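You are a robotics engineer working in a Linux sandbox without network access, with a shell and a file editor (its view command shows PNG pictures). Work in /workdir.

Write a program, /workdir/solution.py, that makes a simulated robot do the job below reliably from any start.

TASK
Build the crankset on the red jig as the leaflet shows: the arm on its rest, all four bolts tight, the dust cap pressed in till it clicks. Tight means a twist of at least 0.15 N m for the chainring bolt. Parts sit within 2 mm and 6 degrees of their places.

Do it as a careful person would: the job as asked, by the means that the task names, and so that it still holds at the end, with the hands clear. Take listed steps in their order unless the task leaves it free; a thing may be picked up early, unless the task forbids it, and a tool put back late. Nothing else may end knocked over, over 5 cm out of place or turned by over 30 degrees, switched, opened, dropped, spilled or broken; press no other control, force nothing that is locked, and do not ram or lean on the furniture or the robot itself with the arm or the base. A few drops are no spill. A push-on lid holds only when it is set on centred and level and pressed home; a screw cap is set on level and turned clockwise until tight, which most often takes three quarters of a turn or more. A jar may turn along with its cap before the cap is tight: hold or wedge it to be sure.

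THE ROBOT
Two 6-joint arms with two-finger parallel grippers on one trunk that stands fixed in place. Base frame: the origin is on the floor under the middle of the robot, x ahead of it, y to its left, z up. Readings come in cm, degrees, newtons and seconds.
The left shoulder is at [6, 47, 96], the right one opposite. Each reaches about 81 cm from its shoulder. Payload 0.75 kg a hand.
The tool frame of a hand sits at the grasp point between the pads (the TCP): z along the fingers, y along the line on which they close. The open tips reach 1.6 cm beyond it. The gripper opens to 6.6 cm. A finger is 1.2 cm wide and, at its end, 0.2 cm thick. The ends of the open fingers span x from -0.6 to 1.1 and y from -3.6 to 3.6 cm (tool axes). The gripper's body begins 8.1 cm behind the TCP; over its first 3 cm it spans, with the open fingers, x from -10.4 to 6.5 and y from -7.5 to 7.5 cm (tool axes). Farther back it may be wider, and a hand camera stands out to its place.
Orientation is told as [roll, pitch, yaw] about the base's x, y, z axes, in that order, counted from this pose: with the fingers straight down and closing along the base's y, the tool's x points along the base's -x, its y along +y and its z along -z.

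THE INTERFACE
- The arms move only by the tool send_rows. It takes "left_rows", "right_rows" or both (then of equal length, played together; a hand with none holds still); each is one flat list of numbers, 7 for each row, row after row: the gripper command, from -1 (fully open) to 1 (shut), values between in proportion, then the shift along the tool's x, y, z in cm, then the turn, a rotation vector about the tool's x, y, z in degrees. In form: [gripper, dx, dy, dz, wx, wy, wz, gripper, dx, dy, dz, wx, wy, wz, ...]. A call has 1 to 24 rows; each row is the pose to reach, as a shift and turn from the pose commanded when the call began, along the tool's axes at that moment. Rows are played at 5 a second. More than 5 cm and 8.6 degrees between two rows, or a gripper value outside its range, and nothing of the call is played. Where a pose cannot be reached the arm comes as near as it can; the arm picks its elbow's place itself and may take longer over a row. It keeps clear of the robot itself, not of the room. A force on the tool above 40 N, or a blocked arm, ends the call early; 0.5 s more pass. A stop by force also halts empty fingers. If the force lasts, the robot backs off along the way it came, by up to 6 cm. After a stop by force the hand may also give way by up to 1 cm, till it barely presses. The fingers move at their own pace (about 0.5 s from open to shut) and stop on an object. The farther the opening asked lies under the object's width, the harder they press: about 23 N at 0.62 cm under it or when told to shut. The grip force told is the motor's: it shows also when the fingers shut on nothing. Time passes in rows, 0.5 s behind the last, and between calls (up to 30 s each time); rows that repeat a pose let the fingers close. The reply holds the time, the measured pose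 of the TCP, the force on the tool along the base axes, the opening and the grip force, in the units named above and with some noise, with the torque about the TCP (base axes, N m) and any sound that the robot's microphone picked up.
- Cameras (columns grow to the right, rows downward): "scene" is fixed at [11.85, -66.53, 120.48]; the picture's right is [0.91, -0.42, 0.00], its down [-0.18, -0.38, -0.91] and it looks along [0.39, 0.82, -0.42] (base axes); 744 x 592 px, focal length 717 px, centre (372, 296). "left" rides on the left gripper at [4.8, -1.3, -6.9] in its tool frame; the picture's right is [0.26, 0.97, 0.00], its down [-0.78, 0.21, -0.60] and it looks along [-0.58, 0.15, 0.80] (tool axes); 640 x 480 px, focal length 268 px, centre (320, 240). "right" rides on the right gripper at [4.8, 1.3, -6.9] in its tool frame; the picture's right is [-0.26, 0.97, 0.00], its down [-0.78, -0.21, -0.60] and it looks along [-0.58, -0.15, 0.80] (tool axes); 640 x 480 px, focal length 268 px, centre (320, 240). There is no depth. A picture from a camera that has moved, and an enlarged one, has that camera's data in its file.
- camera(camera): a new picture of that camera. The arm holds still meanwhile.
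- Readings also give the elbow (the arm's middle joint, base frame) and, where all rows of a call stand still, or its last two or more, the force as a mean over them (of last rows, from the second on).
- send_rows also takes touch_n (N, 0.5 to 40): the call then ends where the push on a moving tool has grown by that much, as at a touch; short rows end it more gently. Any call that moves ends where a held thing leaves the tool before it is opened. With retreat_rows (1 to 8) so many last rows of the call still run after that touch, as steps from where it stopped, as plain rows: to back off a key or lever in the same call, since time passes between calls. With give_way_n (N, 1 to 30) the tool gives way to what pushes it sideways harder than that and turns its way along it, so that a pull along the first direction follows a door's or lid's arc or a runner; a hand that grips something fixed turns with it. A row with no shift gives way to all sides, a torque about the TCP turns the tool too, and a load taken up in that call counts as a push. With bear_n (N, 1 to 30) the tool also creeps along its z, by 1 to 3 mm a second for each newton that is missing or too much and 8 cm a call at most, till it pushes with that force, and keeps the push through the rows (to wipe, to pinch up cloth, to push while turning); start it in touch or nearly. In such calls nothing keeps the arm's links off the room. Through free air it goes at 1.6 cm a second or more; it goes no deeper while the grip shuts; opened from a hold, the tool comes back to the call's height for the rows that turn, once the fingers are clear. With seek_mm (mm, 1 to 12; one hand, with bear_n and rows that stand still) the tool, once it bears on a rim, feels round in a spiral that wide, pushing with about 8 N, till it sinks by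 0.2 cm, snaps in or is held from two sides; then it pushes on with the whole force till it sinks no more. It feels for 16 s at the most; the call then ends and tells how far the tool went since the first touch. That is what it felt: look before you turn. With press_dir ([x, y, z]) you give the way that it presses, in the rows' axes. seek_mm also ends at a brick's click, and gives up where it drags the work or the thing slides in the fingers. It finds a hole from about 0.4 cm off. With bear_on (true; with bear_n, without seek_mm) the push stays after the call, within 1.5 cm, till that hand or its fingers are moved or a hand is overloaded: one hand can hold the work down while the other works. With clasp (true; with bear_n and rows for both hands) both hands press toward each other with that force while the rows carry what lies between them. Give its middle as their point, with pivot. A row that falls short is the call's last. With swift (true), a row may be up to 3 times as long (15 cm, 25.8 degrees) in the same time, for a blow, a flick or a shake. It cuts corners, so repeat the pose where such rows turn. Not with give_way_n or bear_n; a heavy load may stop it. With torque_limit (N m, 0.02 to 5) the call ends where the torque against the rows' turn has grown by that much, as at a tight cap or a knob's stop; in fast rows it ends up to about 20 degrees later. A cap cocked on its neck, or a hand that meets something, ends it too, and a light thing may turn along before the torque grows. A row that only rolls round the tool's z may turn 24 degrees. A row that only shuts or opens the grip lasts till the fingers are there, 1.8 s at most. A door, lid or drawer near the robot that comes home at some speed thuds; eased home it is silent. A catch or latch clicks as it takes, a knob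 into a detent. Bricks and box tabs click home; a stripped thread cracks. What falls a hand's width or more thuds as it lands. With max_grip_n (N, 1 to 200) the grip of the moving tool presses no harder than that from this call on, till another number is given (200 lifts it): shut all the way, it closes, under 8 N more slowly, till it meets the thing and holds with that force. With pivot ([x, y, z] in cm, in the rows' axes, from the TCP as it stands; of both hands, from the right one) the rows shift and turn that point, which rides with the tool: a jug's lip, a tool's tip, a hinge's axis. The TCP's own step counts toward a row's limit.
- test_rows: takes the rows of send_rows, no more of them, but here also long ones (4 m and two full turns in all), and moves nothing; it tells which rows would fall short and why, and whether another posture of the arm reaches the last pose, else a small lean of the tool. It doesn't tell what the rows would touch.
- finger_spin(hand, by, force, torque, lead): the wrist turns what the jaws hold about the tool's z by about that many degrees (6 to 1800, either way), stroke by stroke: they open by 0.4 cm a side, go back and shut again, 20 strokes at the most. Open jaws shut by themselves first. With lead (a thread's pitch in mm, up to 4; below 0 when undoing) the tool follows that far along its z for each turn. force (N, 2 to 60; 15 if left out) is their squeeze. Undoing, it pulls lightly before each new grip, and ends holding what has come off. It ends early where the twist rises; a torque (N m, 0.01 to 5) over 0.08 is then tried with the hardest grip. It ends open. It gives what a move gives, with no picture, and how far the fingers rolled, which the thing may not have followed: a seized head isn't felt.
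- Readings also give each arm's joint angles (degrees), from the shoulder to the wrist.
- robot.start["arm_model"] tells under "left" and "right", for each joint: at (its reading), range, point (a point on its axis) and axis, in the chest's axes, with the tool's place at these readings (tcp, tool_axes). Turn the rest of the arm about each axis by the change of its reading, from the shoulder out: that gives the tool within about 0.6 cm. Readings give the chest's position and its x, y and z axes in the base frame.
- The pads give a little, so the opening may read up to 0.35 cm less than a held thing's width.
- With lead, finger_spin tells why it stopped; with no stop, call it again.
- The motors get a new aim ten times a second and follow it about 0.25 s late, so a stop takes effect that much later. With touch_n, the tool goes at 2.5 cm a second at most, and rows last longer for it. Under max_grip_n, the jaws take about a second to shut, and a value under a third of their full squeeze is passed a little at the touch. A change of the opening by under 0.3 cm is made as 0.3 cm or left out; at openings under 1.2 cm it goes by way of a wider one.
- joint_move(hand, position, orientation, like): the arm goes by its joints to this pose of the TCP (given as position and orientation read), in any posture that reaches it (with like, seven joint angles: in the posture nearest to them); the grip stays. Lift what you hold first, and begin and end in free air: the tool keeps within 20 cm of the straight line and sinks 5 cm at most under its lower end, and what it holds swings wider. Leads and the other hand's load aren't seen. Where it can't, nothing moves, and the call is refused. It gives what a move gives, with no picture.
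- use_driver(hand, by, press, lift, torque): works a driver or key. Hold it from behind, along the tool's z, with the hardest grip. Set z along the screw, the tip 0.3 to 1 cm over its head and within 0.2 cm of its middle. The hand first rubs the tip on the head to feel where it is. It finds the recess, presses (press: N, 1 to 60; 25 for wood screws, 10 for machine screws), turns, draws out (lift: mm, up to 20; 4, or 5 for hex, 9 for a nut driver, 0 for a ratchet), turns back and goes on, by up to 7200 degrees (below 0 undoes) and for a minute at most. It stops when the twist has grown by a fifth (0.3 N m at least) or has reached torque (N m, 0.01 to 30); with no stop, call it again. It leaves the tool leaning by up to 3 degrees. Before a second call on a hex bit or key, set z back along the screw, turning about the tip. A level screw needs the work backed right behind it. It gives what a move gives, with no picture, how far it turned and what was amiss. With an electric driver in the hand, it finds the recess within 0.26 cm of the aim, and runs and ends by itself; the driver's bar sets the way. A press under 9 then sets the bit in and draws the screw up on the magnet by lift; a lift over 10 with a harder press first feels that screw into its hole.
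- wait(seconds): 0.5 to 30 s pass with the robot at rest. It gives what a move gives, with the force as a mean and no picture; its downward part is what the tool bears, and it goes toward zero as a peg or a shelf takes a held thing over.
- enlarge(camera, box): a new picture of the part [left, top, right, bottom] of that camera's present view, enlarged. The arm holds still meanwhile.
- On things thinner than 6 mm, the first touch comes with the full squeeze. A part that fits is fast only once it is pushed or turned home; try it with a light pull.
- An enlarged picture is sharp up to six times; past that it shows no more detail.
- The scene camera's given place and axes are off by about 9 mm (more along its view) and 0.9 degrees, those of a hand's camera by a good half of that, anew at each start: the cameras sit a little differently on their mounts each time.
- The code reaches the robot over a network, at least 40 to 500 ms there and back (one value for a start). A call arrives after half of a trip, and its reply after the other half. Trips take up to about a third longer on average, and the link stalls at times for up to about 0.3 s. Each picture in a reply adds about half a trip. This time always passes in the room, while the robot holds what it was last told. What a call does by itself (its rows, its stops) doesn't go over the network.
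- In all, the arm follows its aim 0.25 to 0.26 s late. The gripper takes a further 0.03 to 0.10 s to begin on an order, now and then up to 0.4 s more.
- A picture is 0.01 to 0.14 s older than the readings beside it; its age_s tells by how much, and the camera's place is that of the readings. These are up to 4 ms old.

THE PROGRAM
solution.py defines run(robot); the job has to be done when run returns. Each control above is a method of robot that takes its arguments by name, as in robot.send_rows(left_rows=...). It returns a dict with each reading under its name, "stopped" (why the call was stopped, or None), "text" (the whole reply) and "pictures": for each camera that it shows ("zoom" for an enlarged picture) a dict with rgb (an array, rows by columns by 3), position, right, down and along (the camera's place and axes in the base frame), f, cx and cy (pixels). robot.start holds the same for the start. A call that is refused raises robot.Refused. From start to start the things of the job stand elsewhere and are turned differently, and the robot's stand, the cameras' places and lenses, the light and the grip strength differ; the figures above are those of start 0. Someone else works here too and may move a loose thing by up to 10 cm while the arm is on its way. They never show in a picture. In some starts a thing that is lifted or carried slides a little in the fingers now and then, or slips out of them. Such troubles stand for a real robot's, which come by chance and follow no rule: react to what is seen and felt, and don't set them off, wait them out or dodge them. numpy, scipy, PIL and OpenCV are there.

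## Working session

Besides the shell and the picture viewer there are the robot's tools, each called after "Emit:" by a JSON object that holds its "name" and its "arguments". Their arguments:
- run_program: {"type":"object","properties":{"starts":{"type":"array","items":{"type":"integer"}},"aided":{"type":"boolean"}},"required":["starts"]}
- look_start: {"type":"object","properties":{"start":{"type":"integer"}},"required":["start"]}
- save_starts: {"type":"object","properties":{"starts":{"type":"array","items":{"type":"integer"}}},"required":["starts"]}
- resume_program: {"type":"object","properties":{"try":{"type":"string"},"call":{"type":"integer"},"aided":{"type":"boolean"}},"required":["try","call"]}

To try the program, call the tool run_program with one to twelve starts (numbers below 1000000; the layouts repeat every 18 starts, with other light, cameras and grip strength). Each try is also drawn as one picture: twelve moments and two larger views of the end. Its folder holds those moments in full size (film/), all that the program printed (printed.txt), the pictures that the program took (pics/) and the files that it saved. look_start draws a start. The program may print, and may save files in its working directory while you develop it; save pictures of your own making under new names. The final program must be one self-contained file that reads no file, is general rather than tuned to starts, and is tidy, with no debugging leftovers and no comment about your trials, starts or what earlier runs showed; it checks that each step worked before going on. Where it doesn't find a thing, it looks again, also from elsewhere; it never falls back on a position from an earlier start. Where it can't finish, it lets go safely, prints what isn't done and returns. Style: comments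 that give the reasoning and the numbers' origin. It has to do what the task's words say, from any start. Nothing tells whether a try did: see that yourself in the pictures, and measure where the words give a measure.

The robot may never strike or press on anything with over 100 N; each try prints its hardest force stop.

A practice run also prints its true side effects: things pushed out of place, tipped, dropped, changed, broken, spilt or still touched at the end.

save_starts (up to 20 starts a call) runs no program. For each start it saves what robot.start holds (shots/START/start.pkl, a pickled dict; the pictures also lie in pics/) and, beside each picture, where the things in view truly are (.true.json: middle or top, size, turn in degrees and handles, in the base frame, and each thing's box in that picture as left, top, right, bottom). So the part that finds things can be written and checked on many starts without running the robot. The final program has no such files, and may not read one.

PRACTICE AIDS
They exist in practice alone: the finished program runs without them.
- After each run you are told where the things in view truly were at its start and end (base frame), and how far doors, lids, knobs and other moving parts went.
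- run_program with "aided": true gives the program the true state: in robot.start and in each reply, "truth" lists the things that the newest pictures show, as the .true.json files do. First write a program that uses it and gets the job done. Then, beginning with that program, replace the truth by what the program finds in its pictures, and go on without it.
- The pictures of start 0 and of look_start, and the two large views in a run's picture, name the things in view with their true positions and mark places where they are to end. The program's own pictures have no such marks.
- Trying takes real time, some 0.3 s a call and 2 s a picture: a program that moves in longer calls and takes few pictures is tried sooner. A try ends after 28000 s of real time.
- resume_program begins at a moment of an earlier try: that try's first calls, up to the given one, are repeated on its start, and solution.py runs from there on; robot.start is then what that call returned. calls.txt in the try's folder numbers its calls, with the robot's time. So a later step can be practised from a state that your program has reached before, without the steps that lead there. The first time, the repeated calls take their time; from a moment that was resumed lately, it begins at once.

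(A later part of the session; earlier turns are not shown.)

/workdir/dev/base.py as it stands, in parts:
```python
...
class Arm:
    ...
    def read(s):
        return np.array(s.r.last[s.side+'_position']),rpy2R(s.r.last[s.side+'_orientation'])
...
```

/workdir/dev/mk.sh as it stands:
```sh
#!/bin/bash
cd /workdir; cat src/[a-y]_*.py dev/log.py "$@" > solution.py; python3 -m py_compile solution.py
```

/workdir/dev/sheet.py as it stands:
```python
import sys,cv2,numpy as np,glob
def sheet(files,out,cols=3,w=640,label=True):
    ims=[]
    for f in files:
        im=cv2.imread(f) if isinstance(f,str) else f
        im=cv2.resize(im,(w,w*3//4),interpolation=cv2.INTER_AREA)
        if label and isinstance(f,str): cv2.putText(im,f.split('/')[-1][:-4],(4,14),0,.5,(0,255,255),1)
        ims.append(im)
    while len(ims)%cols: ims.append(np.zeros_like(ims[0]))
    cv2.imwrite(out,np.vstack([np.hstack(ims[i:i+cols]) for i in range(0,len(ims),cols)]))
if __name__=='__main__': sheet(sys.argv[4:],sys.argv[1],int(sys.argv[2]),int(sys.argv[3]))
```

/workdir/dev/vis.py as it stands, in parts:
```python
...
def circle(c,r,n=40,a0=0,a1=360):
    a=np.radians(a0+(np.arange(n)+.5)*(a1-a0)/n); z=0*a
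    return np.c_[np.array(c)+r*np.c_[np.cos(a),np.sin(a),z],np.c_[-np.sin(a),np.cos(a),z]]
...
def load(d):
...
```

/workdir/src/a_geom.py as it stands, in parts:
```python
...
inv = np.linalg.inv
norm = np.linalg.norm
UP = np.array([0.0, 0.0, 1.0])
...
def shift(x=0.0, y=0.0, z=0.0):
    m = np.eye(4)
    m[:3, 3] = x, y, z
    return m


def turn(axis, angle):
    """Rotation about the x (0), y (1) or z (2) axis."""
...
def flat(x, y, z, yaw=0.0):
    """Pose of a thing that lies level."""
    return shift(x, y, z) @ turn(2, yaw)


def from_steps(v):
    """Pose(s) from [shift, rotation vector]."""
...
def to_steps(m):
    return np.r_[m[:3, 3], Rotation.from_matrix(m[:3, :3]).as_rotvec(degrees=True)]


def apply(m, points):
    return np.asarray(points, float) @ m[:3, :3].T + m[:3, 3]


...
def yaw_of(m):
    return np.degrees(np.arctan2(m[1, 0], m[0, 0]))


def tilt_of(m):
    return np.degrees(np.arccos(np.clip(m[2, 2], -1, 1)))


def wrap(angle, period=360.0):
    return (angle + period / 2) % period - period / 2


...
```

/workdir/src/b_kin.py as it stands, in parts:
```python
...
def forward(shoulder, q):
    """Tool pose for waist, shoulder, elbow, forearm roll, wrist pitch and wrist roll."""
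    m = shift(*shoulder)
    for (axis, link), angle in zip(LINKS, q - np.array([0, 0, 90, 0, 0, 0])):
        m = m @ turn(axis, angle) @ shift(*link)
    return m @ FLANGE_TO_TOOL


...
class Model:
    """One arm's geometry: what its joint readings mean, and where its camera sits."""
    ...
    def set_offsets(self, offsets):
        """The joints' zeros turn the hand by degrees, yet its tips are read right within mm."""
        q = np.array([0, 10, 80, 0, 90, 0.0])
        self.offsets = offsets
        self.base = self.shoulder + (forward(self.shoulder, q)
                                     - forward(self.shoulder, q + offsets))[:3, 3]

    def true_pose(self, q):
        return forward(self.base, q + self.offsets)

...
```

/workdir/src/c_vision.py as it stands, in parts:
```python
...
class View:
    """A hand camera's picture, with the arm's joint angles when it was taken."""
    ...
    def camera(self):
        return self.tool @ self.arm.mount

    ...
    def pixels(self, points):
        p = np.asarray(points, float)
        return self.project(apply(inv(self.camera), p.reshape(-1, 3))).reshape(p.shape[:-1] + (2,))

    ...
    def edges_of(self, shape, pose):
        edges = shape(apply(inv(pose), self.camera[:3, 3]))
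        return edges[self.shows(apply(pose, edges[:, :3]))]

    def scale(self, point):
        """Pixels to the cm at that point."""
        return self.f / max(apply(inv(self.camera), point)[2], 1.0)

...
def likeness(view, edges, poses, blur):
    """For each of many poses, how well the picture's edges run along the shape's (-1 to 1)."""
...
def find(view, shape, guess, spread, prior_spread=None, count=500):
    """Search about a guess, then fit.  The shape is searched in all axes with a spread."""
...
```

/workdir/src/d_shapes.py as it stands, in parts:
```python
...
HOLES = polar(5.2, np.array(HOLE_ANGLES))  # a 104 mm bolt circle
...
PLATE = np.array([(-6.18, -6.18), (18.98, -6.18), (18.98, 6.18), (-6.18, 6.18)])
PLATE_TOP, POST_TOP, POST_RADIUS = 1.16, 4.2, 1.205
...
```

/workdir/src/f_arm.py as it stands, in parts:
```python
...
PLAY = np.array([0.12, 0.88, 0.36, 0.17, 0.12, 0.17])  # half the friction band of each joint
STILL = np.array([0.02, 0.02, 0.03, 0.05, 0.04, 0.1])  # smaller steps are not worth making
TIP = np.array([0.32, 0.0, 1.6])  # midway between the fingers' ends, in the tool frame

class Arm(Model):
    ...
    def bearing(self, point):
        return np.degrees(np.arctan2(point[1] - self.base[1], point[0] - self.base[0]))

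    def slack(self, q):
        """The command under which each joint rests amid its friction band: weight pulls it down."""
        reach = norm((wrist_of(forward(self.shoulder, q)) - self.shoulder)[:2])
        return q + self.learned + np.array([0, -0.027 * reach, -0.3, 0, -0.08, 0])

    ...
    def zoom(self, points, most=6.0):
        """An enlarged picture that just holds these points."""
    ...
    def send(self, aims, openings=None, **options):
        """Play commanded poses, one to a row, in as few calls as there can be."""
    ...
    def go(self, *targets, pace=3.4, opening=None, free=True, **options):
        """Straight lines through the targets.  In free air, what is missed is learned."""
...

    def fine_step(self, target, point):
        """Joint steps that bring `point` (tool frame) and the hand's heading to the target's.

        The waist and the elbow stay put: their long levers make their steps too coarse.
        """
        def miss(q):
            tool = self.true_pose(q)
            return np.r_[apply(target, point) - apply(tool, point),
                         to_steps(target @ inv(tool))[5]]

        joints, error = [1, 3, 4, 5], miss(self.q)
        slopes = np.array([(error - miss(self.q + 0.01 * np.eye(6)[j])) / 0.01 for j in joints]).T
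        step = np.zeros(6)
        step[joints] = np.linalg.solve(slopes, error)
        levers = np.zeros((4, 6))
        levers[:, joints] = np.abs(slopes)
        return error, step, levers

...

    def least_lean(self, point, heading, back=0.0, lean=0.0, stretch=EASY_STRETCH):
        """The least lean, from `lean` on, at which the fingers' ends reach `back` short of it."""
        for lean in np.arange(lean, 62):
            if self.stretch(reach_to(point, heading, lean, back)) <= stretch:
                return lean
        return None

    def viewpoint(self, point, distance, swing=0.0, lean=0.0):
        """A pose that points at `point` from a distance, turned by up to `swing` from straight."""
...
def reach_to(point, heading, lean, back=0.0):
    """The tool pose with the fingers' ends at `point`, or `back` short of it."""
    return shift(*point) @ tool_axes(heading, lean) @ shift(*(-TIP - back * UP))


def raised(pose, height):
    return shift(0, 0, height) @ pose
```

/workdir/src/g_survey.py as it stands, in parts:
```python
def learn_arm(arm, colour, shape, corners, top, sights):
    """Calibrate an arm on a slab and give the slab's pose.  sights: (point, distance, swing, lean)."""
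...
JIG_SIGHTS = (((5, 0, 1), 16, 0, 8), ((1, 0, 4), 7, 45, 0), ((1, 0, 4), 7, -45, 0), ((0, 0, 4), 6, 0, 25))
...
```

```bash
cd /workdir
ls runs/004_start0/pics | grep png | tr '\n' ' '; python3 - <<'E'
import pickle
for k in (0,5,7,13):
    L=pickle.load(open(f'/workdir/runs/004_start{k}/log.pkl','rb'))
    print(k,[(i,n[:3],kk.get('camera')) for i,(n,kk,r) in enumerate(L) if r['pictures']])
E
```

```text
000_left.png 000_right.png 000_scene.png 002_left.png 004_left.png 007_left.png 009_left.png 012_left.png 014_left.png 017_left.png 019_left.png 022_left.png 024_left.png 027_left.png 029_left.png 032_left.png 034_left.png 036_left.png 039_left.png 041_left.png 044_left.png 046_left.png 048_left.png 049_zoom.png 053_left.png 054_zoom.png 057_left.png 058_zoom.png 061_left.png 062_zoom.png 065_left.png 066_zoom.png 071_right.png 073_right.png 076_right.png 078_right.png 081_right.png 083_right.png 085_right.png 089_right.png 090_zoom.png 095_right.png 096_zoom.png 101_right.png 102_zoom.png 107_right.png 108_zoom.png 111_right.png 114_right.png 116_right.png 118_right.png 0 [(0, 'sta', None), (2, 'cam', 'left'), (4, 'cam', 'left'), (6, 'cam', 'left'), (8, 'cam', 'left'), (10, 'cam', 'left'), (12, 'cam', 'left'), (14, 'cam', 'left'), (16, 'cam', 'left'), (18, 'cam', 'left'), (20, 'cam', 'left'), (22, 'cam', 'left'), (24, 'cam', 'left'), (26, 'cam', 'left'), (28, 'cam', 'left'), (30, 'cam', 'left'), (32, 'cam', 'left'), (34, 'cam', 'left'), (36, 'cam', 'left'), (38, 'cam', 'left'), (40, 'cam', 'left'), (41, 'enl', 'left'), (44, 'cam', 'left'), (45, 'enl', 'left'), (47, 'cam', 'left'), (48, 'enl', 'left'), (51, 'cam', 'left'), (52, 'enl', 'left'), (54, 'cam', 'left'), (55, 'enl', 'left'), (59, 'cam', 'right'), (61, 'cam', 'right'), (63, 'cam', 'right'), (65, 'cam', 'right'),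 (67, 'cam', 'right'), (69, 'cam', 'right'), (71, 'cam', 'right'), (74, 'cam', 'right'), (75, 'enl', 'right'), (79, 'cam', 'right'), (80, 'enl', 'right'), (84, 'cam', 'right'), (85, 'enl', 'right'), (89, 'cam', 'right'), (90, 'enl', 'right'), (93, 'cam', 'right'), (95, 'cam', 'right'), (97, 'cam', 'right'), (99, 'cam', 'right')]
5 [(0, 'sta', None), (2, 'cam', 'left'), (4, 'cam', 'left'), (6, 'cam', 'left'), (8, 'cam', 'left'), (10, 'cam', 'left'), (12, 'cam', 'left'), (14, 'cam', 'left'), (16, 'cam', 'left'), (18, 'cam', 'left'), (20, 'cam', 'left'), (22, 'cam', 'left'), (24, 'cam', 'left'), (26, 'cam', 'left'), (28, 'cam', 'left'), (30, 'cam', 'left'), (32, 'cam', 'left'), (34, 'cam', 'left'), (36, 'cam', 'left'), (38, 'cam', 'left'), (41, 'cam', 'right'), (43, 'cam', 'right'), (45, 'cam', 'right'), (47, 'cam', 'right'), (49, 'cam', 'right'), (51, 'cam', 'right'), (53, 'cam', 'right')]
7 [(0, 'sta', None), (2, 'cam', 'left'), (4, 'cam', 'left'), (6, 'cam', 'left'), (8, 'cam', 'left'), (10, 'cam', 'left'), (12, 'cam', 'left'), (14, 'cam', 'left'), (16, 'cam', 'left'), (18, 'cam', 'left'), (20, 'cam', 'left'), (22, 'cam', 'left'), (24, 'cam', 'left'), (26, 'cam', 'left'), (28, 'cam', 'left'), (30, 'cam', 'left'), (32, 'cam', 'left'), (34, 'cam', 'left'), (36, 'cam', 'left'), (38, 'cam', 'left'), (41, 'cam', 'right'), (43, 'cam', 'right'), (45, 'cam', 'right'), (47, 'cam', 'right'), (49, 'cam', 'right'), (51, 'cam', 'right'), (53, 'cam', 'right')]
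13 [(0, 'sta', None), (2, 'cam', 'left'), (4, 'cam', 'left'), (6, 'cam', 'left'), (8, 'cam', 'left'), (10, 'cam', 'left'), (12, 'cam', 'left'), (14, 'cam', 'left'), (16, 'cam', 'left'), (18, 'cam', 'left'), (20, 'cam', 'left'), (22, 'cam', 'left'), (24, 'cam', 'left'), (26, 'cam', 'left'), (28, 'cam', 'left'), (30, 'cam', 'left'), (32, 'cam', 'left'), (34, 'cam', 'left'), (36, 'cam', 'left'), (38, 'cam', 'left'), (41, 'cam', 'right'), (43, 'cam', 'right'), (45, 'cam', 'right'), (47, 'cam', 'right'), (49, 'cam', 'right'), (51, 'cam', 'right'), (53, 'cam', 'right')]
```

```bash
cd /workdir/runs/004_start0/pics && rm -f /tmp/a.png /tmp/b.png; python3 ../../../dev/sheet.py /tmp/a.png 3 640 089_right.png 090_zoom.png 096_zoom.png 102_zoom.png 108_zoom.png 111_right.png 114_right.png 116_right.png 118_right.png
```

```text
(no output)
```

View /tmp/a.png

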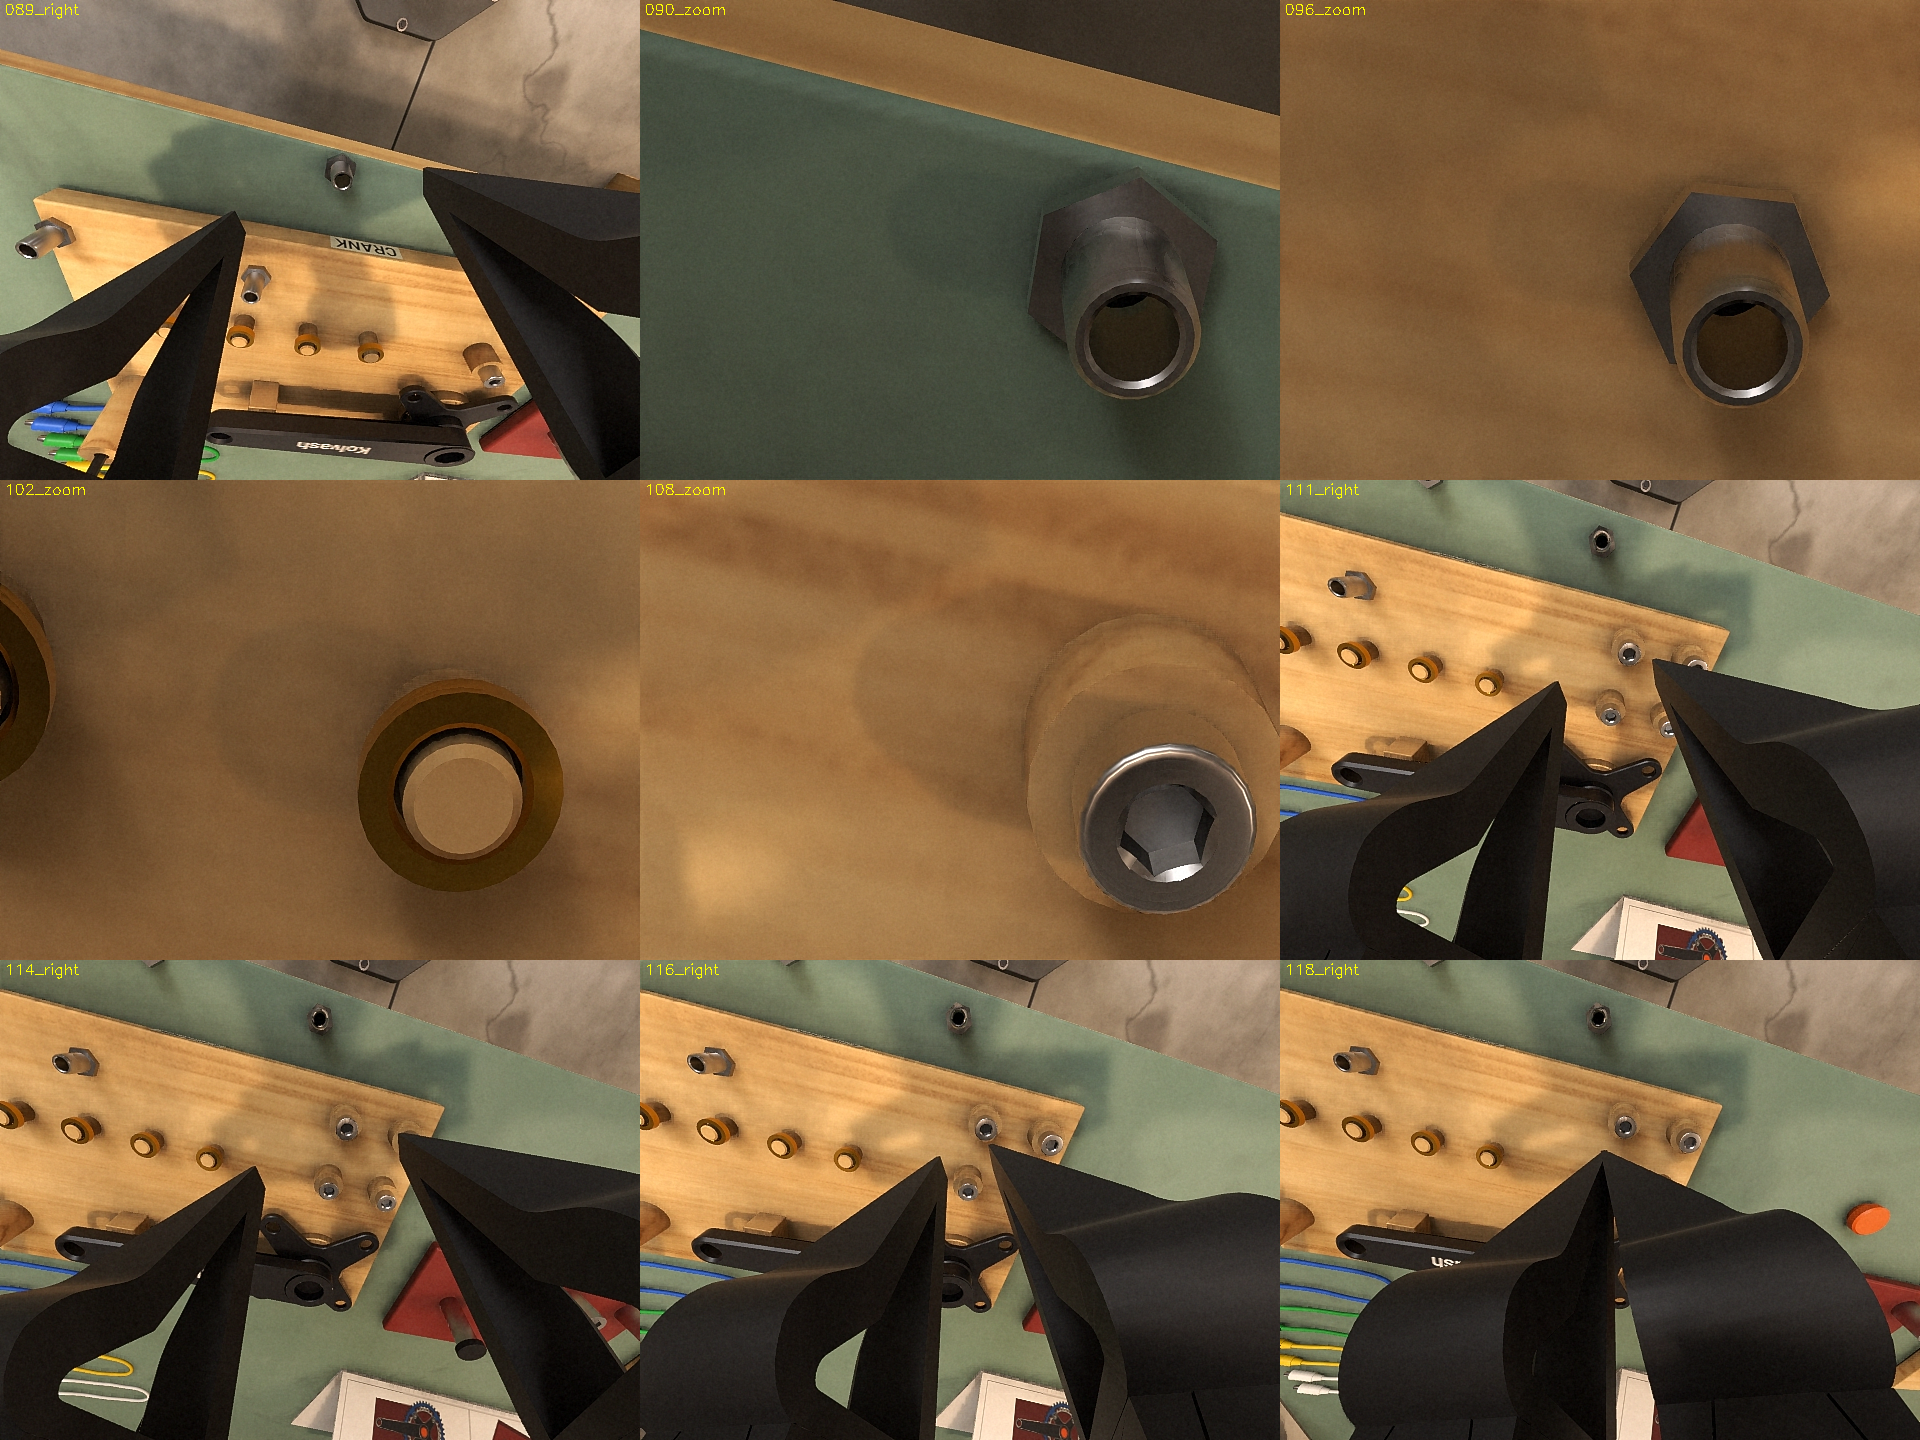

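```bash
cd /workdir && python3 - <<'E'
import re
s=open('src/f_arm.py').read()
a=s.index('    def fine_step'); b=s.index('    def least_lean')
new='''    def fine_step(self, point, miss):
        """Joint steps that shift `point` (tool frame) and turn the heading by `miss`.

        The waist and the elbow stay put: their long levers make their steps too coarse.
        """
        tool, slopes, step = self.tool, [], np.zeros(6)
        for joint in FINE_JOINTS:
            other = self.true_pose(self.q + 0.01 * np.eye(6)[joint])
            slopes.append(self.miss(other, point, tool) / 0.01)
        step[FINE_JOINTS] = np.linalg.solve(np.array(slopes).T, miss)
        return step

    def miss(self, target, point, tool=None):
        """The shift of `point` and the turn about the upright that lead to the target."""
        tool = self.tool if tool is None else tool
        return np.r_[apply(target, point) - apply(tool, point), to_steps(target @ inv(tool))[5]]

    def grip(self, opening, rows=1, **options):
        self.opening = opening
        return self.send([self.aim] * rows, **options)

'''
s=s[:a]+new+s[b:]
s=s.replace("TIP = np.array([0.32","FINE_JOINTS = [1, 3, 4, 5]\nTIP = np.array([0.32")
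s+='''class Tapper:
    """Sets a held part down again and again.  Each move lands some 0.5 mm off at random, more
    than most fits allow, so the mean miss is trimmed away and a lucky tap goes in."""

    def __init__(self, arm, target, point):
        self.arm, self.point, self.target, self.count = arm, point, target, 0
        self.command = arm.slack(arm.q + arm.fine_step(point, arm.miss(target, point)))
        self.down = arm.fine_step(point, [0, 0, -1, 0])
        self.last = arm.slack(arm.q)

    def aim_at(self, target):
        self.command = self.command + self.arm.fine_step(
            self.point, self.arm.miss(target, self.point, self.target))
        self.target = target

    def level(self, depth, way, command=None):
        command = self.command if command is None else command
        return command + depth * self.down + way * PLAY[1] * np.eye(6)[1]

    def play(self, commands, **options):
        self.arm.send([forward(self.arm.shoulder, c) for c in commands], **options)
        return self.arm.miss(self.target, self.point)

    def tap(self, lift, press):
        """Up by `lift`, over, and down till `press` under the target; gives what is missing."""
        rows = [self.level(-lift, -1, self.last)] * (self.count > 0) + [self.level(-lift, -1)]
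        miss = self.play(rows + [self.level(depth, 1) for depth in (-lift / 2, 0.05, press)])
        self.last, self.count = self.command, self.count + 1
        gain = max(0.35, 0.9 / self.count)
        self.command = self.command + self.arm.fine_step(self.point, miss * (gain, gain, 0, gain))
        if miss[2] < -0.12:  # it has not come down yet
            self.command = self.command - miss[2] * self.down
        return miss


'''
s=s.replace("    return shift(0, 0, height) @ pose\n\nclass","    return shift(0, 0, height) @ pose\n\n\nclass")
open('src/f_arm.py','w').write(s)
s=open('src/c_vision.py').read()
s=s.rstrip()+'''


def scan(view, shape, guess, radius, yaws=(0,), keep=3):
    """The likeliest level poses within `radius` of a guess, best first."""
    step = 2.5 / view.scale(guess[:3, 3])
    line = np.arange(-radius, radius + step, step)
    grid = np.stack(np.meshgrid(line, line), -1).reshape(-1, 2)
    moves = from_steps(np.c_[grid, np.zeros((len(grid), 4))])
    scores = []
    for yaw in yaws:
        pose = guess @ turn(2, yaw)
        edges = shape(apply(inv(pose), view.camera[:3, 3]))
        scores.append(likeness(view, edges[::max(1, len(edges) // 60)], moves @ pose, 2))
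    scores, poses = np.array(scores), []
    for _ in range(keep):
        k, i = np.unravel_index(np.argmax(scores), scores.shape)
        poses.append(moves[i] @ guess @ turn(2, yaws[k]))
        scores[:, norm(grid - grid[i], axis=1) < max(0.3, 3 * step)] = -1
    return poses


'''
open('src/c_vision.py','w').write(s)
E
cat > dev/log.py <<'E'
import pickle, time
np.set_printoptions(precision=2,suppress=True,linewidth=170)
def light(r):
    r=dict(r); r['pictures']={c:{**p,'rgb':cv2.imencode('.jpg',np.ascontiguousarray(p['rgb']),[cv2.IMWRITE_JPEG_QUALITY,97,cv2.IMWRITE_JPEG_SAMPLING_FACTOR,0x111111])[1]} for c,p in r.get('pictures',{}).items()}; return r
class Log:
    def __init__(s,robot):
        s.r=robot; s.f=open('log.pk','wb'); pickle.dump(('start',{},light(robot.start)),s.f); s.start=robot.start; s.Refused=robot.Refused; s.last=robot.start; s.notes=[]; s.truth=robot.start.get('truth'); s.n=0
        global ROBOT; ROBOT=s
    def __getattr__(s,n):
        f=getattr(s.r,n)
        def g(**k):
            r=f(**k); pickle.dump((n,k,light(r)),s.f); s.f.flush(); s.n+=1
            if 'left_position' in r: s.last=r
            if r.get('truth'): s.truth=r['truth']
            return r
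        return g
    def things(s,name): return [t for t in s.truth or () if t['name']==name]
    def nearest(s,name,p): return min(s.things(name),key=lambda t:norm(np.array(t['centre'])-p),default=None)
    def save(s):
        pickle.dump(s.notes,open('notes.pkl','wb'))
_D=open('dbg.txt','w')
def dbg(*a): print('[%d %.0f]'%(ROBOT.n,ROBOT.last['time']),*[round(float(x),3) if isinstance(x,(float,np.floating)) else x for x in a],file=_D,flush=True)
def canvas(v,gamma=.7):
    return (255*(np.ascontiguousarray(v.rgb[...,::-1])/255.)**gamma).astype('u1')
def show(name,v,*items):
    im=canvas(v)
    for (shape,pose),col in zip(items,((0,255,255),(255,255,0),(255,0,255),(0,255,0),(0,0,255))*3):
        e=v.edges_of(shape,pose)
        for a in v.pixels(apply(pose,e[:,:3])): cv2.circle(im,(int(a[0]*16),int(a[1]*16)),18,col,-1,cv2.LINE_AA,4)
    cv2.imwrite('v%04d_%s.jpg'%(ROBOT.n,name),im)
    ROBOT.notes.append(('show',name,ROBOT.n,v.arm.side,v.arm.offsets,v.arm.mount,v.arm.gains,[p for s,p in items]))
def ball(p,r): return np.asarray(p)+r*np.vstack([np.eye(3),-np.eye(3)])
E
cat >> dev/off.py <<'E'
def loadlog(d):
    f=open(d+'/log.pk','rb'); out=[]
    while True:
        try: out.append(pickle.load(f))
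        except Exception: return out
class Run:
    """pictures of a run by call number, with the arms' calibration as noted by show()"""
    def __init__(s,d):
        d=d if d.startswith('/') else '/workdir/runs/'+d
        s.log=loadlog(d); s.notes=pickle.load(open(d+'/notes.pkl','rb')); s.shows=[n for n in s.notes if n[0]=='show']; s.arms={k:Model(k) for k in('left','right')}
        for n in s.shows: a=s.arms[n[3]]; a.set_offsets(n[4]); a.mount,a.gains=n[5],n[6]
        s.pics=[i for i,(n,k,r) in enumerate(s.log) if r['pictures']]
    def view(s,i,side=None):
        n,k,r=s.log[i]; side=side or k['camera']; p=dict(r['pictures'].get(side) or r['pictures']['zoom']); p['rgb']=cv2.imdecode(p['rgb'],1)
        a=s.arms[side]; a.width=next(x[2][side+'_width'] for x in s.log[i::-1] if side+'_width' in x[2])
        v=View(a,p); v.truth=r.get('truth'); v.call=i; return v
def ball(p,r): return np.asarray(p)+r*np.vstack([np.eye(3),-np.eye(3)])
E
cat > dev/e7.py <<'E'
def run(robot):
    robot=Log(robot)
    try:
        L=Arm(robot,'left'); nuts=robot.things('sleeve nut')
        J=learn_arm(L,redness,jig_shape,PLATE,PLATE_TOP,JIG_SIGHTS)
        t=min([t for t in nuts if t['tilt']<5],key=lambda t:norm(np.array(t['centre'])-L.base))
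        N=flat(*t['centre'][:2],t['foot_top_z'][0]+J[2,3]-74,0)
        post=J@shift(*HOLES[3]+POST_TOP*UP); hp=L.bearing(post[:3,3])
        L.go(raised(L.tool,4),L.viewpoint(N[:3,3]+UP,5)); v=L.zoom(ball(N[:3,3]+UP,3.5))
        f=max((find(v,nut_shape,p,[.08,.08,.03,.1,.1,8]) for p in scan(v,nut_shape,N,2.2,(0,20,40))),key=lambda f:f.share); N=f.pose; show('nut',v,(nut_shape,N)); dbg('nut',t['centre'],N[:3,3],f.share,robot.nearest('sleeve nut',N[:3,3]))
        g=apply(N,(0,0,.6)); h=L.bearing(g); h+=wrap(hp-(yaw_of(post)+30)+yaw_of(N)-h,60)
        lean=max(L.least_lean(g,h),L.least_lean(post[:3,3]+UP,hp,stretch=57)); dbg('lean',lean)
        G=reach_to(g,h,lean); L.go(raised(G,2.5),raised(G,.5),opening=2.6,pace=2)
        T=Tapper(L,G,TIP)
        for i in range(3):
            m=T.play([T.level(0,1)]); dbg('settle',m)
            if norm(m[:3])<.12: break
            T.command=T.command+L.fine_step(TIP,m*.9)
        v=L.zoom(ball(N[:3,3]+.8*UP,1.2)); f=find(v,nut_shape,N,[.1,.1,.05,.1,.1,3]); show('pre',v,(nut_shape,f.pose)); dbg('pre',f.share,to_steps(inv(N)@f.pose)); N=f.pose
        L.grip(0); H0=inv(L.tool)@N; N=L.tool@shift(0,-H0[1,3],0)@H0
        v=L.zoom(ball(N[:3,3]+.8*UP,1.2)); f=find(v,nut_shape,N,[.02,.02,.01,.3,.3,2]); show('held',v,(nut_shape,f.pose)); dbg('held',f.share,H0[:3,3],to_steps(inv(N)@f.pose)); N=f.pose
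        H=inv(v.tool)@N; dbg('width',L.width,L.reply['left_grip_force'],H[:3,3])
        want=post@turn(2,30); want=want@turn(2,yaw_of(N)+hp-h-yaw_of(want)-wrap(yaw_of(N)+hp-h-yaw_of(want),60))
        L.go(raised(L.tool,9),raised(want@inv(H),4),raised(want@inv(H),1.0))
        for i in range(9):
            v=L.zoom(np.vstack([ball(post[:3,3],1.4),ball(apply(L.tool@H,(0,0,.9)),1)]))
            fn=find(v,nut_shape,v.tool@H,[.02,.02,.01,.5,.5,1]); fp=find(v,post_shape,post,[.06,.06,.03,.1,.1,.3])
            show('hover',v,(nut_shape,v.tool@H),(post_shape,fp.pose)); t=robot.nearest('sleeve nut',post[:3,3])
            dbg('hover',i,fn.share,fp.share,'dH',to_steps(inv(v.tool@H)@fn.pose),'dp',fp.pose[:3,3]-post[:3,3],'tilt',t['tilt'],tilt_of(v.tool@H),'yaw',wrap(t['yaw']-30-yaw_of(v.tool@H),60) if 'yaw' in t else t)
            W=shift(*(fp.pose[:3,3]-post[:3,3]))@want
            T=Tapper(L,W@inv(H),H[:3,3])
            for k in range(12):
                m=T.tap(.3,.4); dbg('   tap',k,turn(2,-hp)[:3,:3]@m[:3]*10,m[3]); robot.notes.append(('tap',i,k,turn(2,-hp)[:3,:3]@m[:3]*10,m[3],L.tool@H))
                if m[2]>.14: break
            if i<8: L.go(raised(want@inv(H),1.0),pace=.5,free=False)
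        L.grip(2.4); L.go(raised(L.tool,3)); v=L.zoom(ball(post[:3,3]+.5*UP,1.5)); show('end',v)
    finally: robot.save()
E
dev/mk.sh dev/e7.py; python3 -c "
import json;print(json.load(open('/workdir/shots/1/pics/000_scene.true.json')))" | cut -c1-900
```

```text
{'time_s': 0.0, 'things': [{'name': 'small chainring', 'centre': [50.9, 40.0, 77.0], 'size': [13.4, 13.4, 0.3], 'yaw': -82.0, 'tilt': 0, 'foot_top_z': [76.9, 77.2], 'box': [193, 240, 263, 305]}, {'name': 'large chainring', 'centre': [48.3, 58.2, 77.0], 'size': [16.6, 16.6, 0.3], 'yaw': -82.0, 'tilt': 0, 'foot_top_z': [76.9, 77.2], 'box': [89, 243, 177, 324]}, {'name': 'crank', 'centre': [52.9, -16.4, 77.8], 'size': [23.0, 9.4, 2.7], 'yaw': -91.0, 'tilt': 0, 'foot_top_z': [76.5, 79.2], 'box': [459, 245, 560, 291]}, {'name': 'sleeve nut', 'centre': [32.9, 2.6, 74.8], 'size': [1.4, 1.6, 1.7], 'yaw': -2.0, 'tilt': 0, 'foot_top_z': [74.0, 75.7], 'box': [416, 365, 424, 374]}, {'name': 'chainring spacer', 'centre': [44.7, -18.0, 76.9], 'size': [1.6, 1.5, 0.4], 'yaw': -91.0, 'tilt': 0, 'foot_top_z': [76.7, 77.1], 'box': [525, 304, 534, 313]}, {'name': 'sleeve nut', 'centre': [33.3, 12.0, 74.8], 
```

Emit:
{"name": "run_program", "arguments": {"starts": [1,7,10], "aided": true}}

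```text
start 1: the program ran to its end; ended at 62 s after 48 calls; force stops 0; side effects: none; picture: runs/010_start1/film.png
truly, at the start (base frame, cm): small chainring middle [50.9, 40.0, 77.0], turned -82.0 degrees; large chainring middle [48.3, 58.2, 77.0], turned -82.0 degrees; crank middle [52.9, -16.4, 77.8], turned -91.0 degrees; sleeve nut middle [32.9, 2.6, 74.8], turned -2.0 degrees; chainring spacer middle [44.7, -18.0, 76.9], turned -91.0 degrees; sleeve nut middle [33.3, 12.0, 74.8], turned -25.0 degrees; chainring spacer middle [44.6, -22.0, 76.9], turned -91.0 degrees; sleeve nut middle [35.0, -15.1, 74.8], turned 180.0 degrees; chainring spacer middle [44.6, -26.0, 76.9], turned -91.0 degrees; sleeve nut middle [41.5, -35.0, 76.5], turned 33.0 degrees; chainring spacer middle [44.5, -30.0, 76.9], turned -91.0 degrees; dust cap middle [36.2, -37.1, 74.6], turned 18.0 degrees; chainring bolt middle [40.6, -6.0, 76.9], turned -91.0 degrees; chainring bolt middle [40.6, -10.0, 76.9], turned -91.0 degrees; chainring bolt middle [44.8, -6.0, 76.9], turned -91.0 degrees; chainring bolt middle [44.8, -10.0, 76.9], turned -91.0 degrees
truly, at the end (base frame, cm): small chainring middle [50.9, 40.0, 77.0], turned -82.0 degrees; large chainring middle [48.3, 58.2, 77.0], turned -82.0 degrees; crank middle [52.9, -16.4, 77.8], turned -91.0 degrees; sleeve nut middle [32.9, 2.6, 74.8], turned -2.0 degrees; chainring spacer middle [44.7, -18.0, 76.9], turned -91.0 degrees; sleeve nut middle [36.4, 7.0, 74.8], turned -25.0 degrees; chainring spacer middle [44.6, -22.0, 76.9], turned -91.0 degrees; sleeve nut middle [35.0, -15.1, 74.8], turned 180.0 degrees; chainring spacer middle [44.6, -26.0, 76.9], turned -91.0 degrees; sleeve nut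 middle [41.5, -35.0, 76.5], turned 33.0 degrees; chainring spacer middle [44.5, -30.0, 76.9], turned -91.0 degrees; dust cap middle [36.2, -37.1, 74.6], turned 18.0 degrees; chainring bolt middle [40.6, -6.0, 76.9], turned -91.0 degrees; chainring bolt middle [40.6, -10.0, 76.9], turned -91.0 degrees; chainring bolt middle [44.8, -6.0, 76.9], turned -91.0 degrees; chainring bolt middle [44.8, -10.0, 76.9], turned -91.0 degrees
left [ 0.    0.08 -0.06 -1.13 -1.39  0.35] [52.79 21.47 73.88] -90.4 [0.33 0.25 0.31 0.22 0.34] [0.79 0.94 0.92 0.94 0.8 ]

start 7: the program crashed; ended at 11 s after 8 calls; force stops 0; side effects: none; picture: runs/010_start7/film.png
truly, at the start (base frame, cm): small chainring middle [49.2, 38.6, 77.0], turned -78.0 degrees; large chainring middle [45.4, 56.6, 77.0], turned -78.0 degrees; crank middle [47.1, -17.8, 77.8], turned -90.0 degrees; sleeve nut middle [36.8, -0.5, 74.8], turned -82.0 degrees; chainring spacer middle [38.9, -19.5, 76.9], turned -90.0 degrees; sleeve nut middle [47.2, -31.7, 76.5], turned -130.0 degrees; chainring spacer middle [38.9, -23.5, 76.9], turned -90.0 degrees; sleeve nut middle [30.9, -39.3, 74.8], turned -85.0 degrees; chainring spacer middle [38.9, -27.5, 76.9], turned -90.0 degrees; sleeve nut middle [32.6, -2.9, 74.8], turned 142.0 degrees; chainring spacer middle [38.9, -31.5, 76.9], turned -90.0 degrees; dust cap middle [29.7, -12.2, 74.6], turned 45.0 degrees; chainring bolt middle [34.7, -7.5, 76.9], turned -90.0 degrees; chainring bolt middle [34.7, -11.5, 76.9], turned -90.0 degrees; chainring bolt middle [38.9, -7.5, 76.9], turned -90.0 degrees; chainring bolt middle [38.9, -11.5, 76.9], turned -90.0 degrees
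truly, at the end (base frame, cm): small chainring middle [49.2, 38.6, 77.0], turned -78.0 degrees; large chainring middle [45.4, 56.6, 77.0], turned -78.0 degrees; crank middle [47.1, -17.8, 77.8], turned -90.0 degrees; sleeve nut middle [36.8, -0.5, 74.8], turned -82.0 degrees; chainring spacer middle [38.9, -19.5, 76.9], turned -90.0 degrees; sleeve nut middle [47.2, -31.7, 76.5], turned -130.0 degrees; chainring spacer middle [38.9, -23.5, 76.9], turned -90.0 degrees; sleeve nut middle [30.9, -39.3, 74.8], turned -85.0 degrees; chainring spacer middle [38.9, -27.5, 76.9], turned -90.0 degrees; sleeve nut middle [32.6, -2.9, 74.8], turned 142.0 degrees; chainring spacer middle [38.9, -31.5, 76.9], turned -90.0 degrees; dust cap middle [29.7, -12.2, 74.6], turned 45.0 degrees; chainring bolt middle [34.7, -7.5, 76.9], turned -90.0 degrees; chainring bolt middle [34.7, -11.5, 76.9], turned -90.0 degrees; chainring bolt middle [38.9, -7.5, 76.9], turned -90.0 degrees; chainring bolt middle [38.9, -11.5, 76.9], turned -90.0 degrees
Traceback (most recent call last):
  File "solution.py", line 976, in run
    J=learn_arm(L,redness,jig_shape,PLATE,PLATE_TOP,JIG_SIGHTS)
  File "solution.py", line 928, in learn_arm
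    arm.go(arm.viewpoint(apply(pose, point), distance, swing, lean))
    ~~~~~~^^^^^^^^^^^^^^^^^^^^^^^^^^^^^^^^^^^^^^^^^^^^^^^^^^^^^^^^^^
  File "solution.py", line 827, in go
    stopped = self.send(aims, **options)
  File "solution.py", line 776, in send
    reply = self.robot.send_rows(**{self.side + "_rows": np.ravel(rows).tolist()}, **options)
  File "solution.py", line 951, in g
    r=f(**k); pickle.dump((n,k,light(r)),s.f); s.f.flush(); s.n+=1
Refused: row 1 steps farther than a row can; nothing moved

start 10: the program ran to its end; ended at 143 s after 97 calls; force stops 0; side effects: none; picture: runs/010_start10/film.png
truly, at the start (base frame, cm): small chainring middle [46.5, 26.9, 77.0], turned -88.0 degrees; large chainring middle [45.8, 45.3, 77.0], turned -88.0 degrees; crank middle [49.8, -30.0, 77.8], turned -89.0 degrees; sleeve nut middle [38.1, -13.2, 74.8], turned -62.0 degrees; chainring spacer middle [41.6, -31.9, 76.9], turned -89.0 degrees; sleeve nut middle [33.8, -22.6, 74.8], turned 139.0 degrees; chainring spacer middle [41.7, -35.9, 76.9], turned -89.0 degrees; sleeve nut middle [35.6, -38.2, 76.5], turned -78.0 degrees; chainring spacer middle [41.8, -39.9, 76.9], turned -89.0 degrees; sleeve nut middle [33.5, -9.9, 74.8], turned -22.0 degrees; chainring spacer middle [41.9, -43.9, 76.9], turned -89.0 degrees; dust cap middle [38.0, -7.1, 74.6], turned 103.0 degrees; chainring bolt middle [37.2, -20.0, 76.9], turned -89.0 degrees; chainring bolt middle [37.3, -24.0, 76.9], turned -89.0 degrees; chainring bolt middle [41.4, -19.9, 76.9], turned -89.0 degrees; chainring bolt middle [41.5, -23.9, 76.9], turned -89.0 degrees
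truly, at the end (base frame, cm): small chainring middle [46.5, 26.9, 77.0], turned -88.0 degrees; large chainring middle [45.8, 45.3, 77.0], turned -88.0 degrees; crank middle [49.8, -30.0, 77.8], turned -89.0 degrees; sleeve nut middle [38.1, -13.2, 74.8], turned -62.0 degrees; chainring spacer middle [41.6, -31.9, 76.9], turned -89.0 degrees; sleeve nut middle [33.8, -22.6, 74.8], turned 139.0 degrees; chainring spacer middle [41.7, -35.9, 76.9], turned -89.0 degrees; sleeve nut middle [35.6, -38.2, 76.5], turned -78.0 degrees; chainring spacer middle [41.8, -39.9, 76.9], turned -89.0 degrees; sleeve nut middle [49.3, 2.7, 78.8], turned -30.0 degrees; chainring spacer middle [41.9, -43.9, 76.9], turned -89.0 degrees; dust cap middle [38.0, -7.1, 74.6], turned 103.0 degrees; chainring bolt middle [37.2, -20.0, 76.9], turned -89.0 degrees; chainring bolt middle [37.3, -24.0, 76.9], turned -89.0 degrees; chainring bolt middle [41.4, -19.9, 76.9], turned -89.0 degrees; chainring bolt middle [41.5, -23.9, 76.9], turned -89.0 degrees
left [ 0.   -0.06 -0.1   1.08  0.25 -1.25] [53.28  6.48 73.98] -89.7 [0.14 0.17 0.18 0.18 0.24] [0.86 0.89 0.94 0.93 0.88]
```

```bash
cd /workdir && cat runs/010_start10/dbg.txt | cut -c1-200; rm -f /tmp/a.png; python3 dev/sheet.py /tmp/a.png 4 480 $(ls runs/010_start10/v*.jpg | head -12)
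```

```text
[11 18] nut [33.5, -9.9, 74.8] [33.79 -9.7  74.  ] 0.487 {'name': 'sleeve nut', 'centre': [33.5, -9.9, 74.8], 'size': [1.4, 1.6, 1.7], 'yaw': -22.0, 'tilt': 0, 'foot_top_z': [74.0, 75.7]}
[11 18] lean 15.0
[13 23] settle [-0.04 -0.24  0.23 -0.23]
[14 24] settle [ 0.05  0.1  -0.01  0.14]
[15 24] pre 0.483 [ 0.08 -0.13 -0.15 -0.03 -0.08  0.72]
[17 25] held 0.505 [0.59 0.2  2.28] [ 0.05 -0.03  0.02  0.39  0.17 -0.71]
[17 25] width 0.86 24.1 [0.52 0.02 2.29]
[19 30] hover 0 0.586 0.8 dH [ 0.04 -0.08  0.01 -0.55 -0.19  0.07] dp [ 0.04  0.01 -0.06] tilt 1 0.144 yaw 0.068
[20 31]    tap 0 [-1.29  0.02 -1.31] -0.125
[21 33]    tap 1 [ 0.33 -0.43 -1.4 ] -0.136
[22 35]    tap 2 [-0.02 -0.5  -1.4 ] -0.138
[23 36]    tap 3 [-0.83 -0.39 -1.19] 0.19
[24 38]    tap 4 [-1.34 -0.38 -1.  ] 0.096
[25 40]    tap 5 [-0.41 -0.24 -0.8 ] -0.007
[26 41]    tap 6 [1.24 0.02 1.61] -0.118
[28 43] hover 1 0.653 0.716 dH [ 0.03 -0.06  0.01  0.68  1.05  0.35] dp [ 0.05 -0.03 -0.02] tilt 1 0.172 yaw -0.483
[29 44]    tap 0 [-0.03 -0.16 -0.6 ] -0.151
[30 46]    tap 1 [ 0.02 -0.17 -0.7 ] -0.154
[31 48]    tap 2 [-1.17 -0.12 -0.7 ] 0.124
[32 50]    tap 3 [-0.03 -0.19 -0.8 ] 0.022
[33 51]    tap 4 [ 0.28 -0.23 -0.8 ] 0.009
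[34 53]    tap 5 [-0.38 -0.23 -0.8 ] -0.153
[35 54]    tap 6 [ 0.74 -0.24 -0.79] 0.242
[36 56]    tap 7 [-0.93  0.09 -0.69] 0.172
[37 58]    tap 8 [-0.75  0.08 -0.68] 0.169
[38 60]    tap 9 [-1.31 -0.21 -0.69] 0.167
[39 61]    tap 10 [-0.4  -0.12 -0.49] 0.071
[40 63]    tap 11 [ 1.29 -0.35  2.02] -0.034
[42 64] hover 2 0.464 0.722 dH [ 0.03 -0.06  0.01 -0.49  1.67  0.15] dp [ 0.06 -0.03 -0.04] tilt 2 0.445 yaw -0.341
[43 66]    tap 0 [ 0.25  0.66 -0.86] -0.103
[44 68]    tap 1 [-1.82 -0.97 -0.69] -0.141
[45 70]    tap 2 [-0.72 -1.17 -0.69] -0.139
[46 71]    tap 3 [ 0.47 -0.97 -0.78] 0.156
[47 73]    tap 4 [-0.16 -0.4  -0.87] 0.107
[48 74]    tap 5 [ 0.23 -0.29 -0.66] -0.068
[49 76]    tap 6 [-1.09  0.57 -0.86] -0.21
[50 78]    tap 7 [-0.02  0.21 -0.47] -0.065
[51 80]    tap 8 [ 0.5   0.22 -0.57] -0.059
[52 81]    tap 9 [ 1.12  0.24 -0.26] 0.307
[53 83]    tap 10 [ 0.89 -0.29  0.64] 0.231
[54 85]    tap 11 [ 1.   -0.33  1.85] 0.057
[56 86] hover 3 0.5 0.747 dH [ 0.03 -0.07  0.01 -1.17  1.53  0.31] dp [ 0.03 -0.01 -0.04] tilt 2 0.334 yaw -0.332
[57 88]    tap 0 [ 0.25 -0.25 -0.42] -0.082
[58 90]    tap 1 [ 0.51  0.04 -0.31] -0.13
[59 92]    tap 2 [ 0.29 -0.25 -0.32] -0.085
[60 93]    tap 3 [-0.28 -0.28 -0.42] -0.154
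[61 95]    tap 4 [-0.92 -0.25 -0.72] 0.116
[62 96]    tap 5 [ 0.2  -0.49  1.69] 0.042
[64 98] hover 4 0.48 0.746 dH [ 0.04 -0.06  0.01 -0.95  0.79 -0.05] dp [ 0.03 -0.01 -0.03] tilt 3 0.794 yaw -0.336
[65 100]    tap 0 [-1.24 -0.14 -0.67] -0.148
[66 101]    tap 1 [ 0.84 -0.05  2.03] -0.181
[68 102] hover 5 0.465 0.771 dH [ 0.02 -0.06  0.01 -1.2   1.34  0.2 ] dp [ 0.02 -0.03 -0.04] tilt 3 0.55 yaw -0.432
[69 104]    tap 0 [ 0.5  -0.65  1.37] -0.107
[70 106]    tap 1 [ 0.44 -0.55  0.38] -0.083
[71 108]    tap 2 [ 0.16 -0.51  0.18] -0.258
[72 109]    tap 3 [-0.52 -0.16 -0.52] -0.059
[73 111]    tap 4 [-0.84 -0.44 -0.52] 0.044
[74 113]    tap 5 [-1.02 -0.25 -0.42] -0.126
[75 114]    tap 6 [-2.23  0.5  -1.01] 0.002
[76 116]    tap 7 [-0.99  0.65 -0.82] 0.215
[77 118]    tap 8 [-0.77  0.66 -0.81] 0.07
[78 119]    tap 9 [ 1.21  1.42 -0.32] 0.012
[79 121]    tap 10 [ 0.86  1.17 -0.33] 0.084
[80 123]    tap 11 [-0.7   0.53 -0.93] 0.082
[82 124] hover 6 0.3 0.685 dH [0.08 0.02 0.02 1.78 0.15 1.6 ] dp [ 0.06 -0.02 -0.03] tilt 7 0.37 yaw -1.1
[83 126]    tap 0 [ 0.23 -0.08  0.88] -0.189
[84 127]    tap 1 [-1.8   0.74 -0.71] 0.235
[85 129]    tap 2 [-0.15  0.14  1.59] -0.139
[87 130] hover 7 0.417 0.733 dH [ 0.05 -0.01  0.02  0.88  0.98 -0.48] dp [ 0.05 -0.01 -0.04] tilt 2 0.338 yaw -0.562
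[88 132]    tap 0 [-1.17  0.57 -0.2 ] -0.255
[89 134]    tap 1 [1.6 0.  2.3] 0.252
[91 135] hover 8 0.449 0.763 dH [ 0.06 -0.01  0.02  0.98  0.69 -0.38] dp [ 0.05  0.01 -0.04] tilt 2 0.422 yaw -0.558
[92 137]    tap 0 [-1.89 -0.34 -0.29] -0.377
[93 138]    tap 1 [ 0.05 -0.12 -0.39] -0.017
[94 140]    tap 2 [ 1.22 -0.22  1.53] 0.406
```

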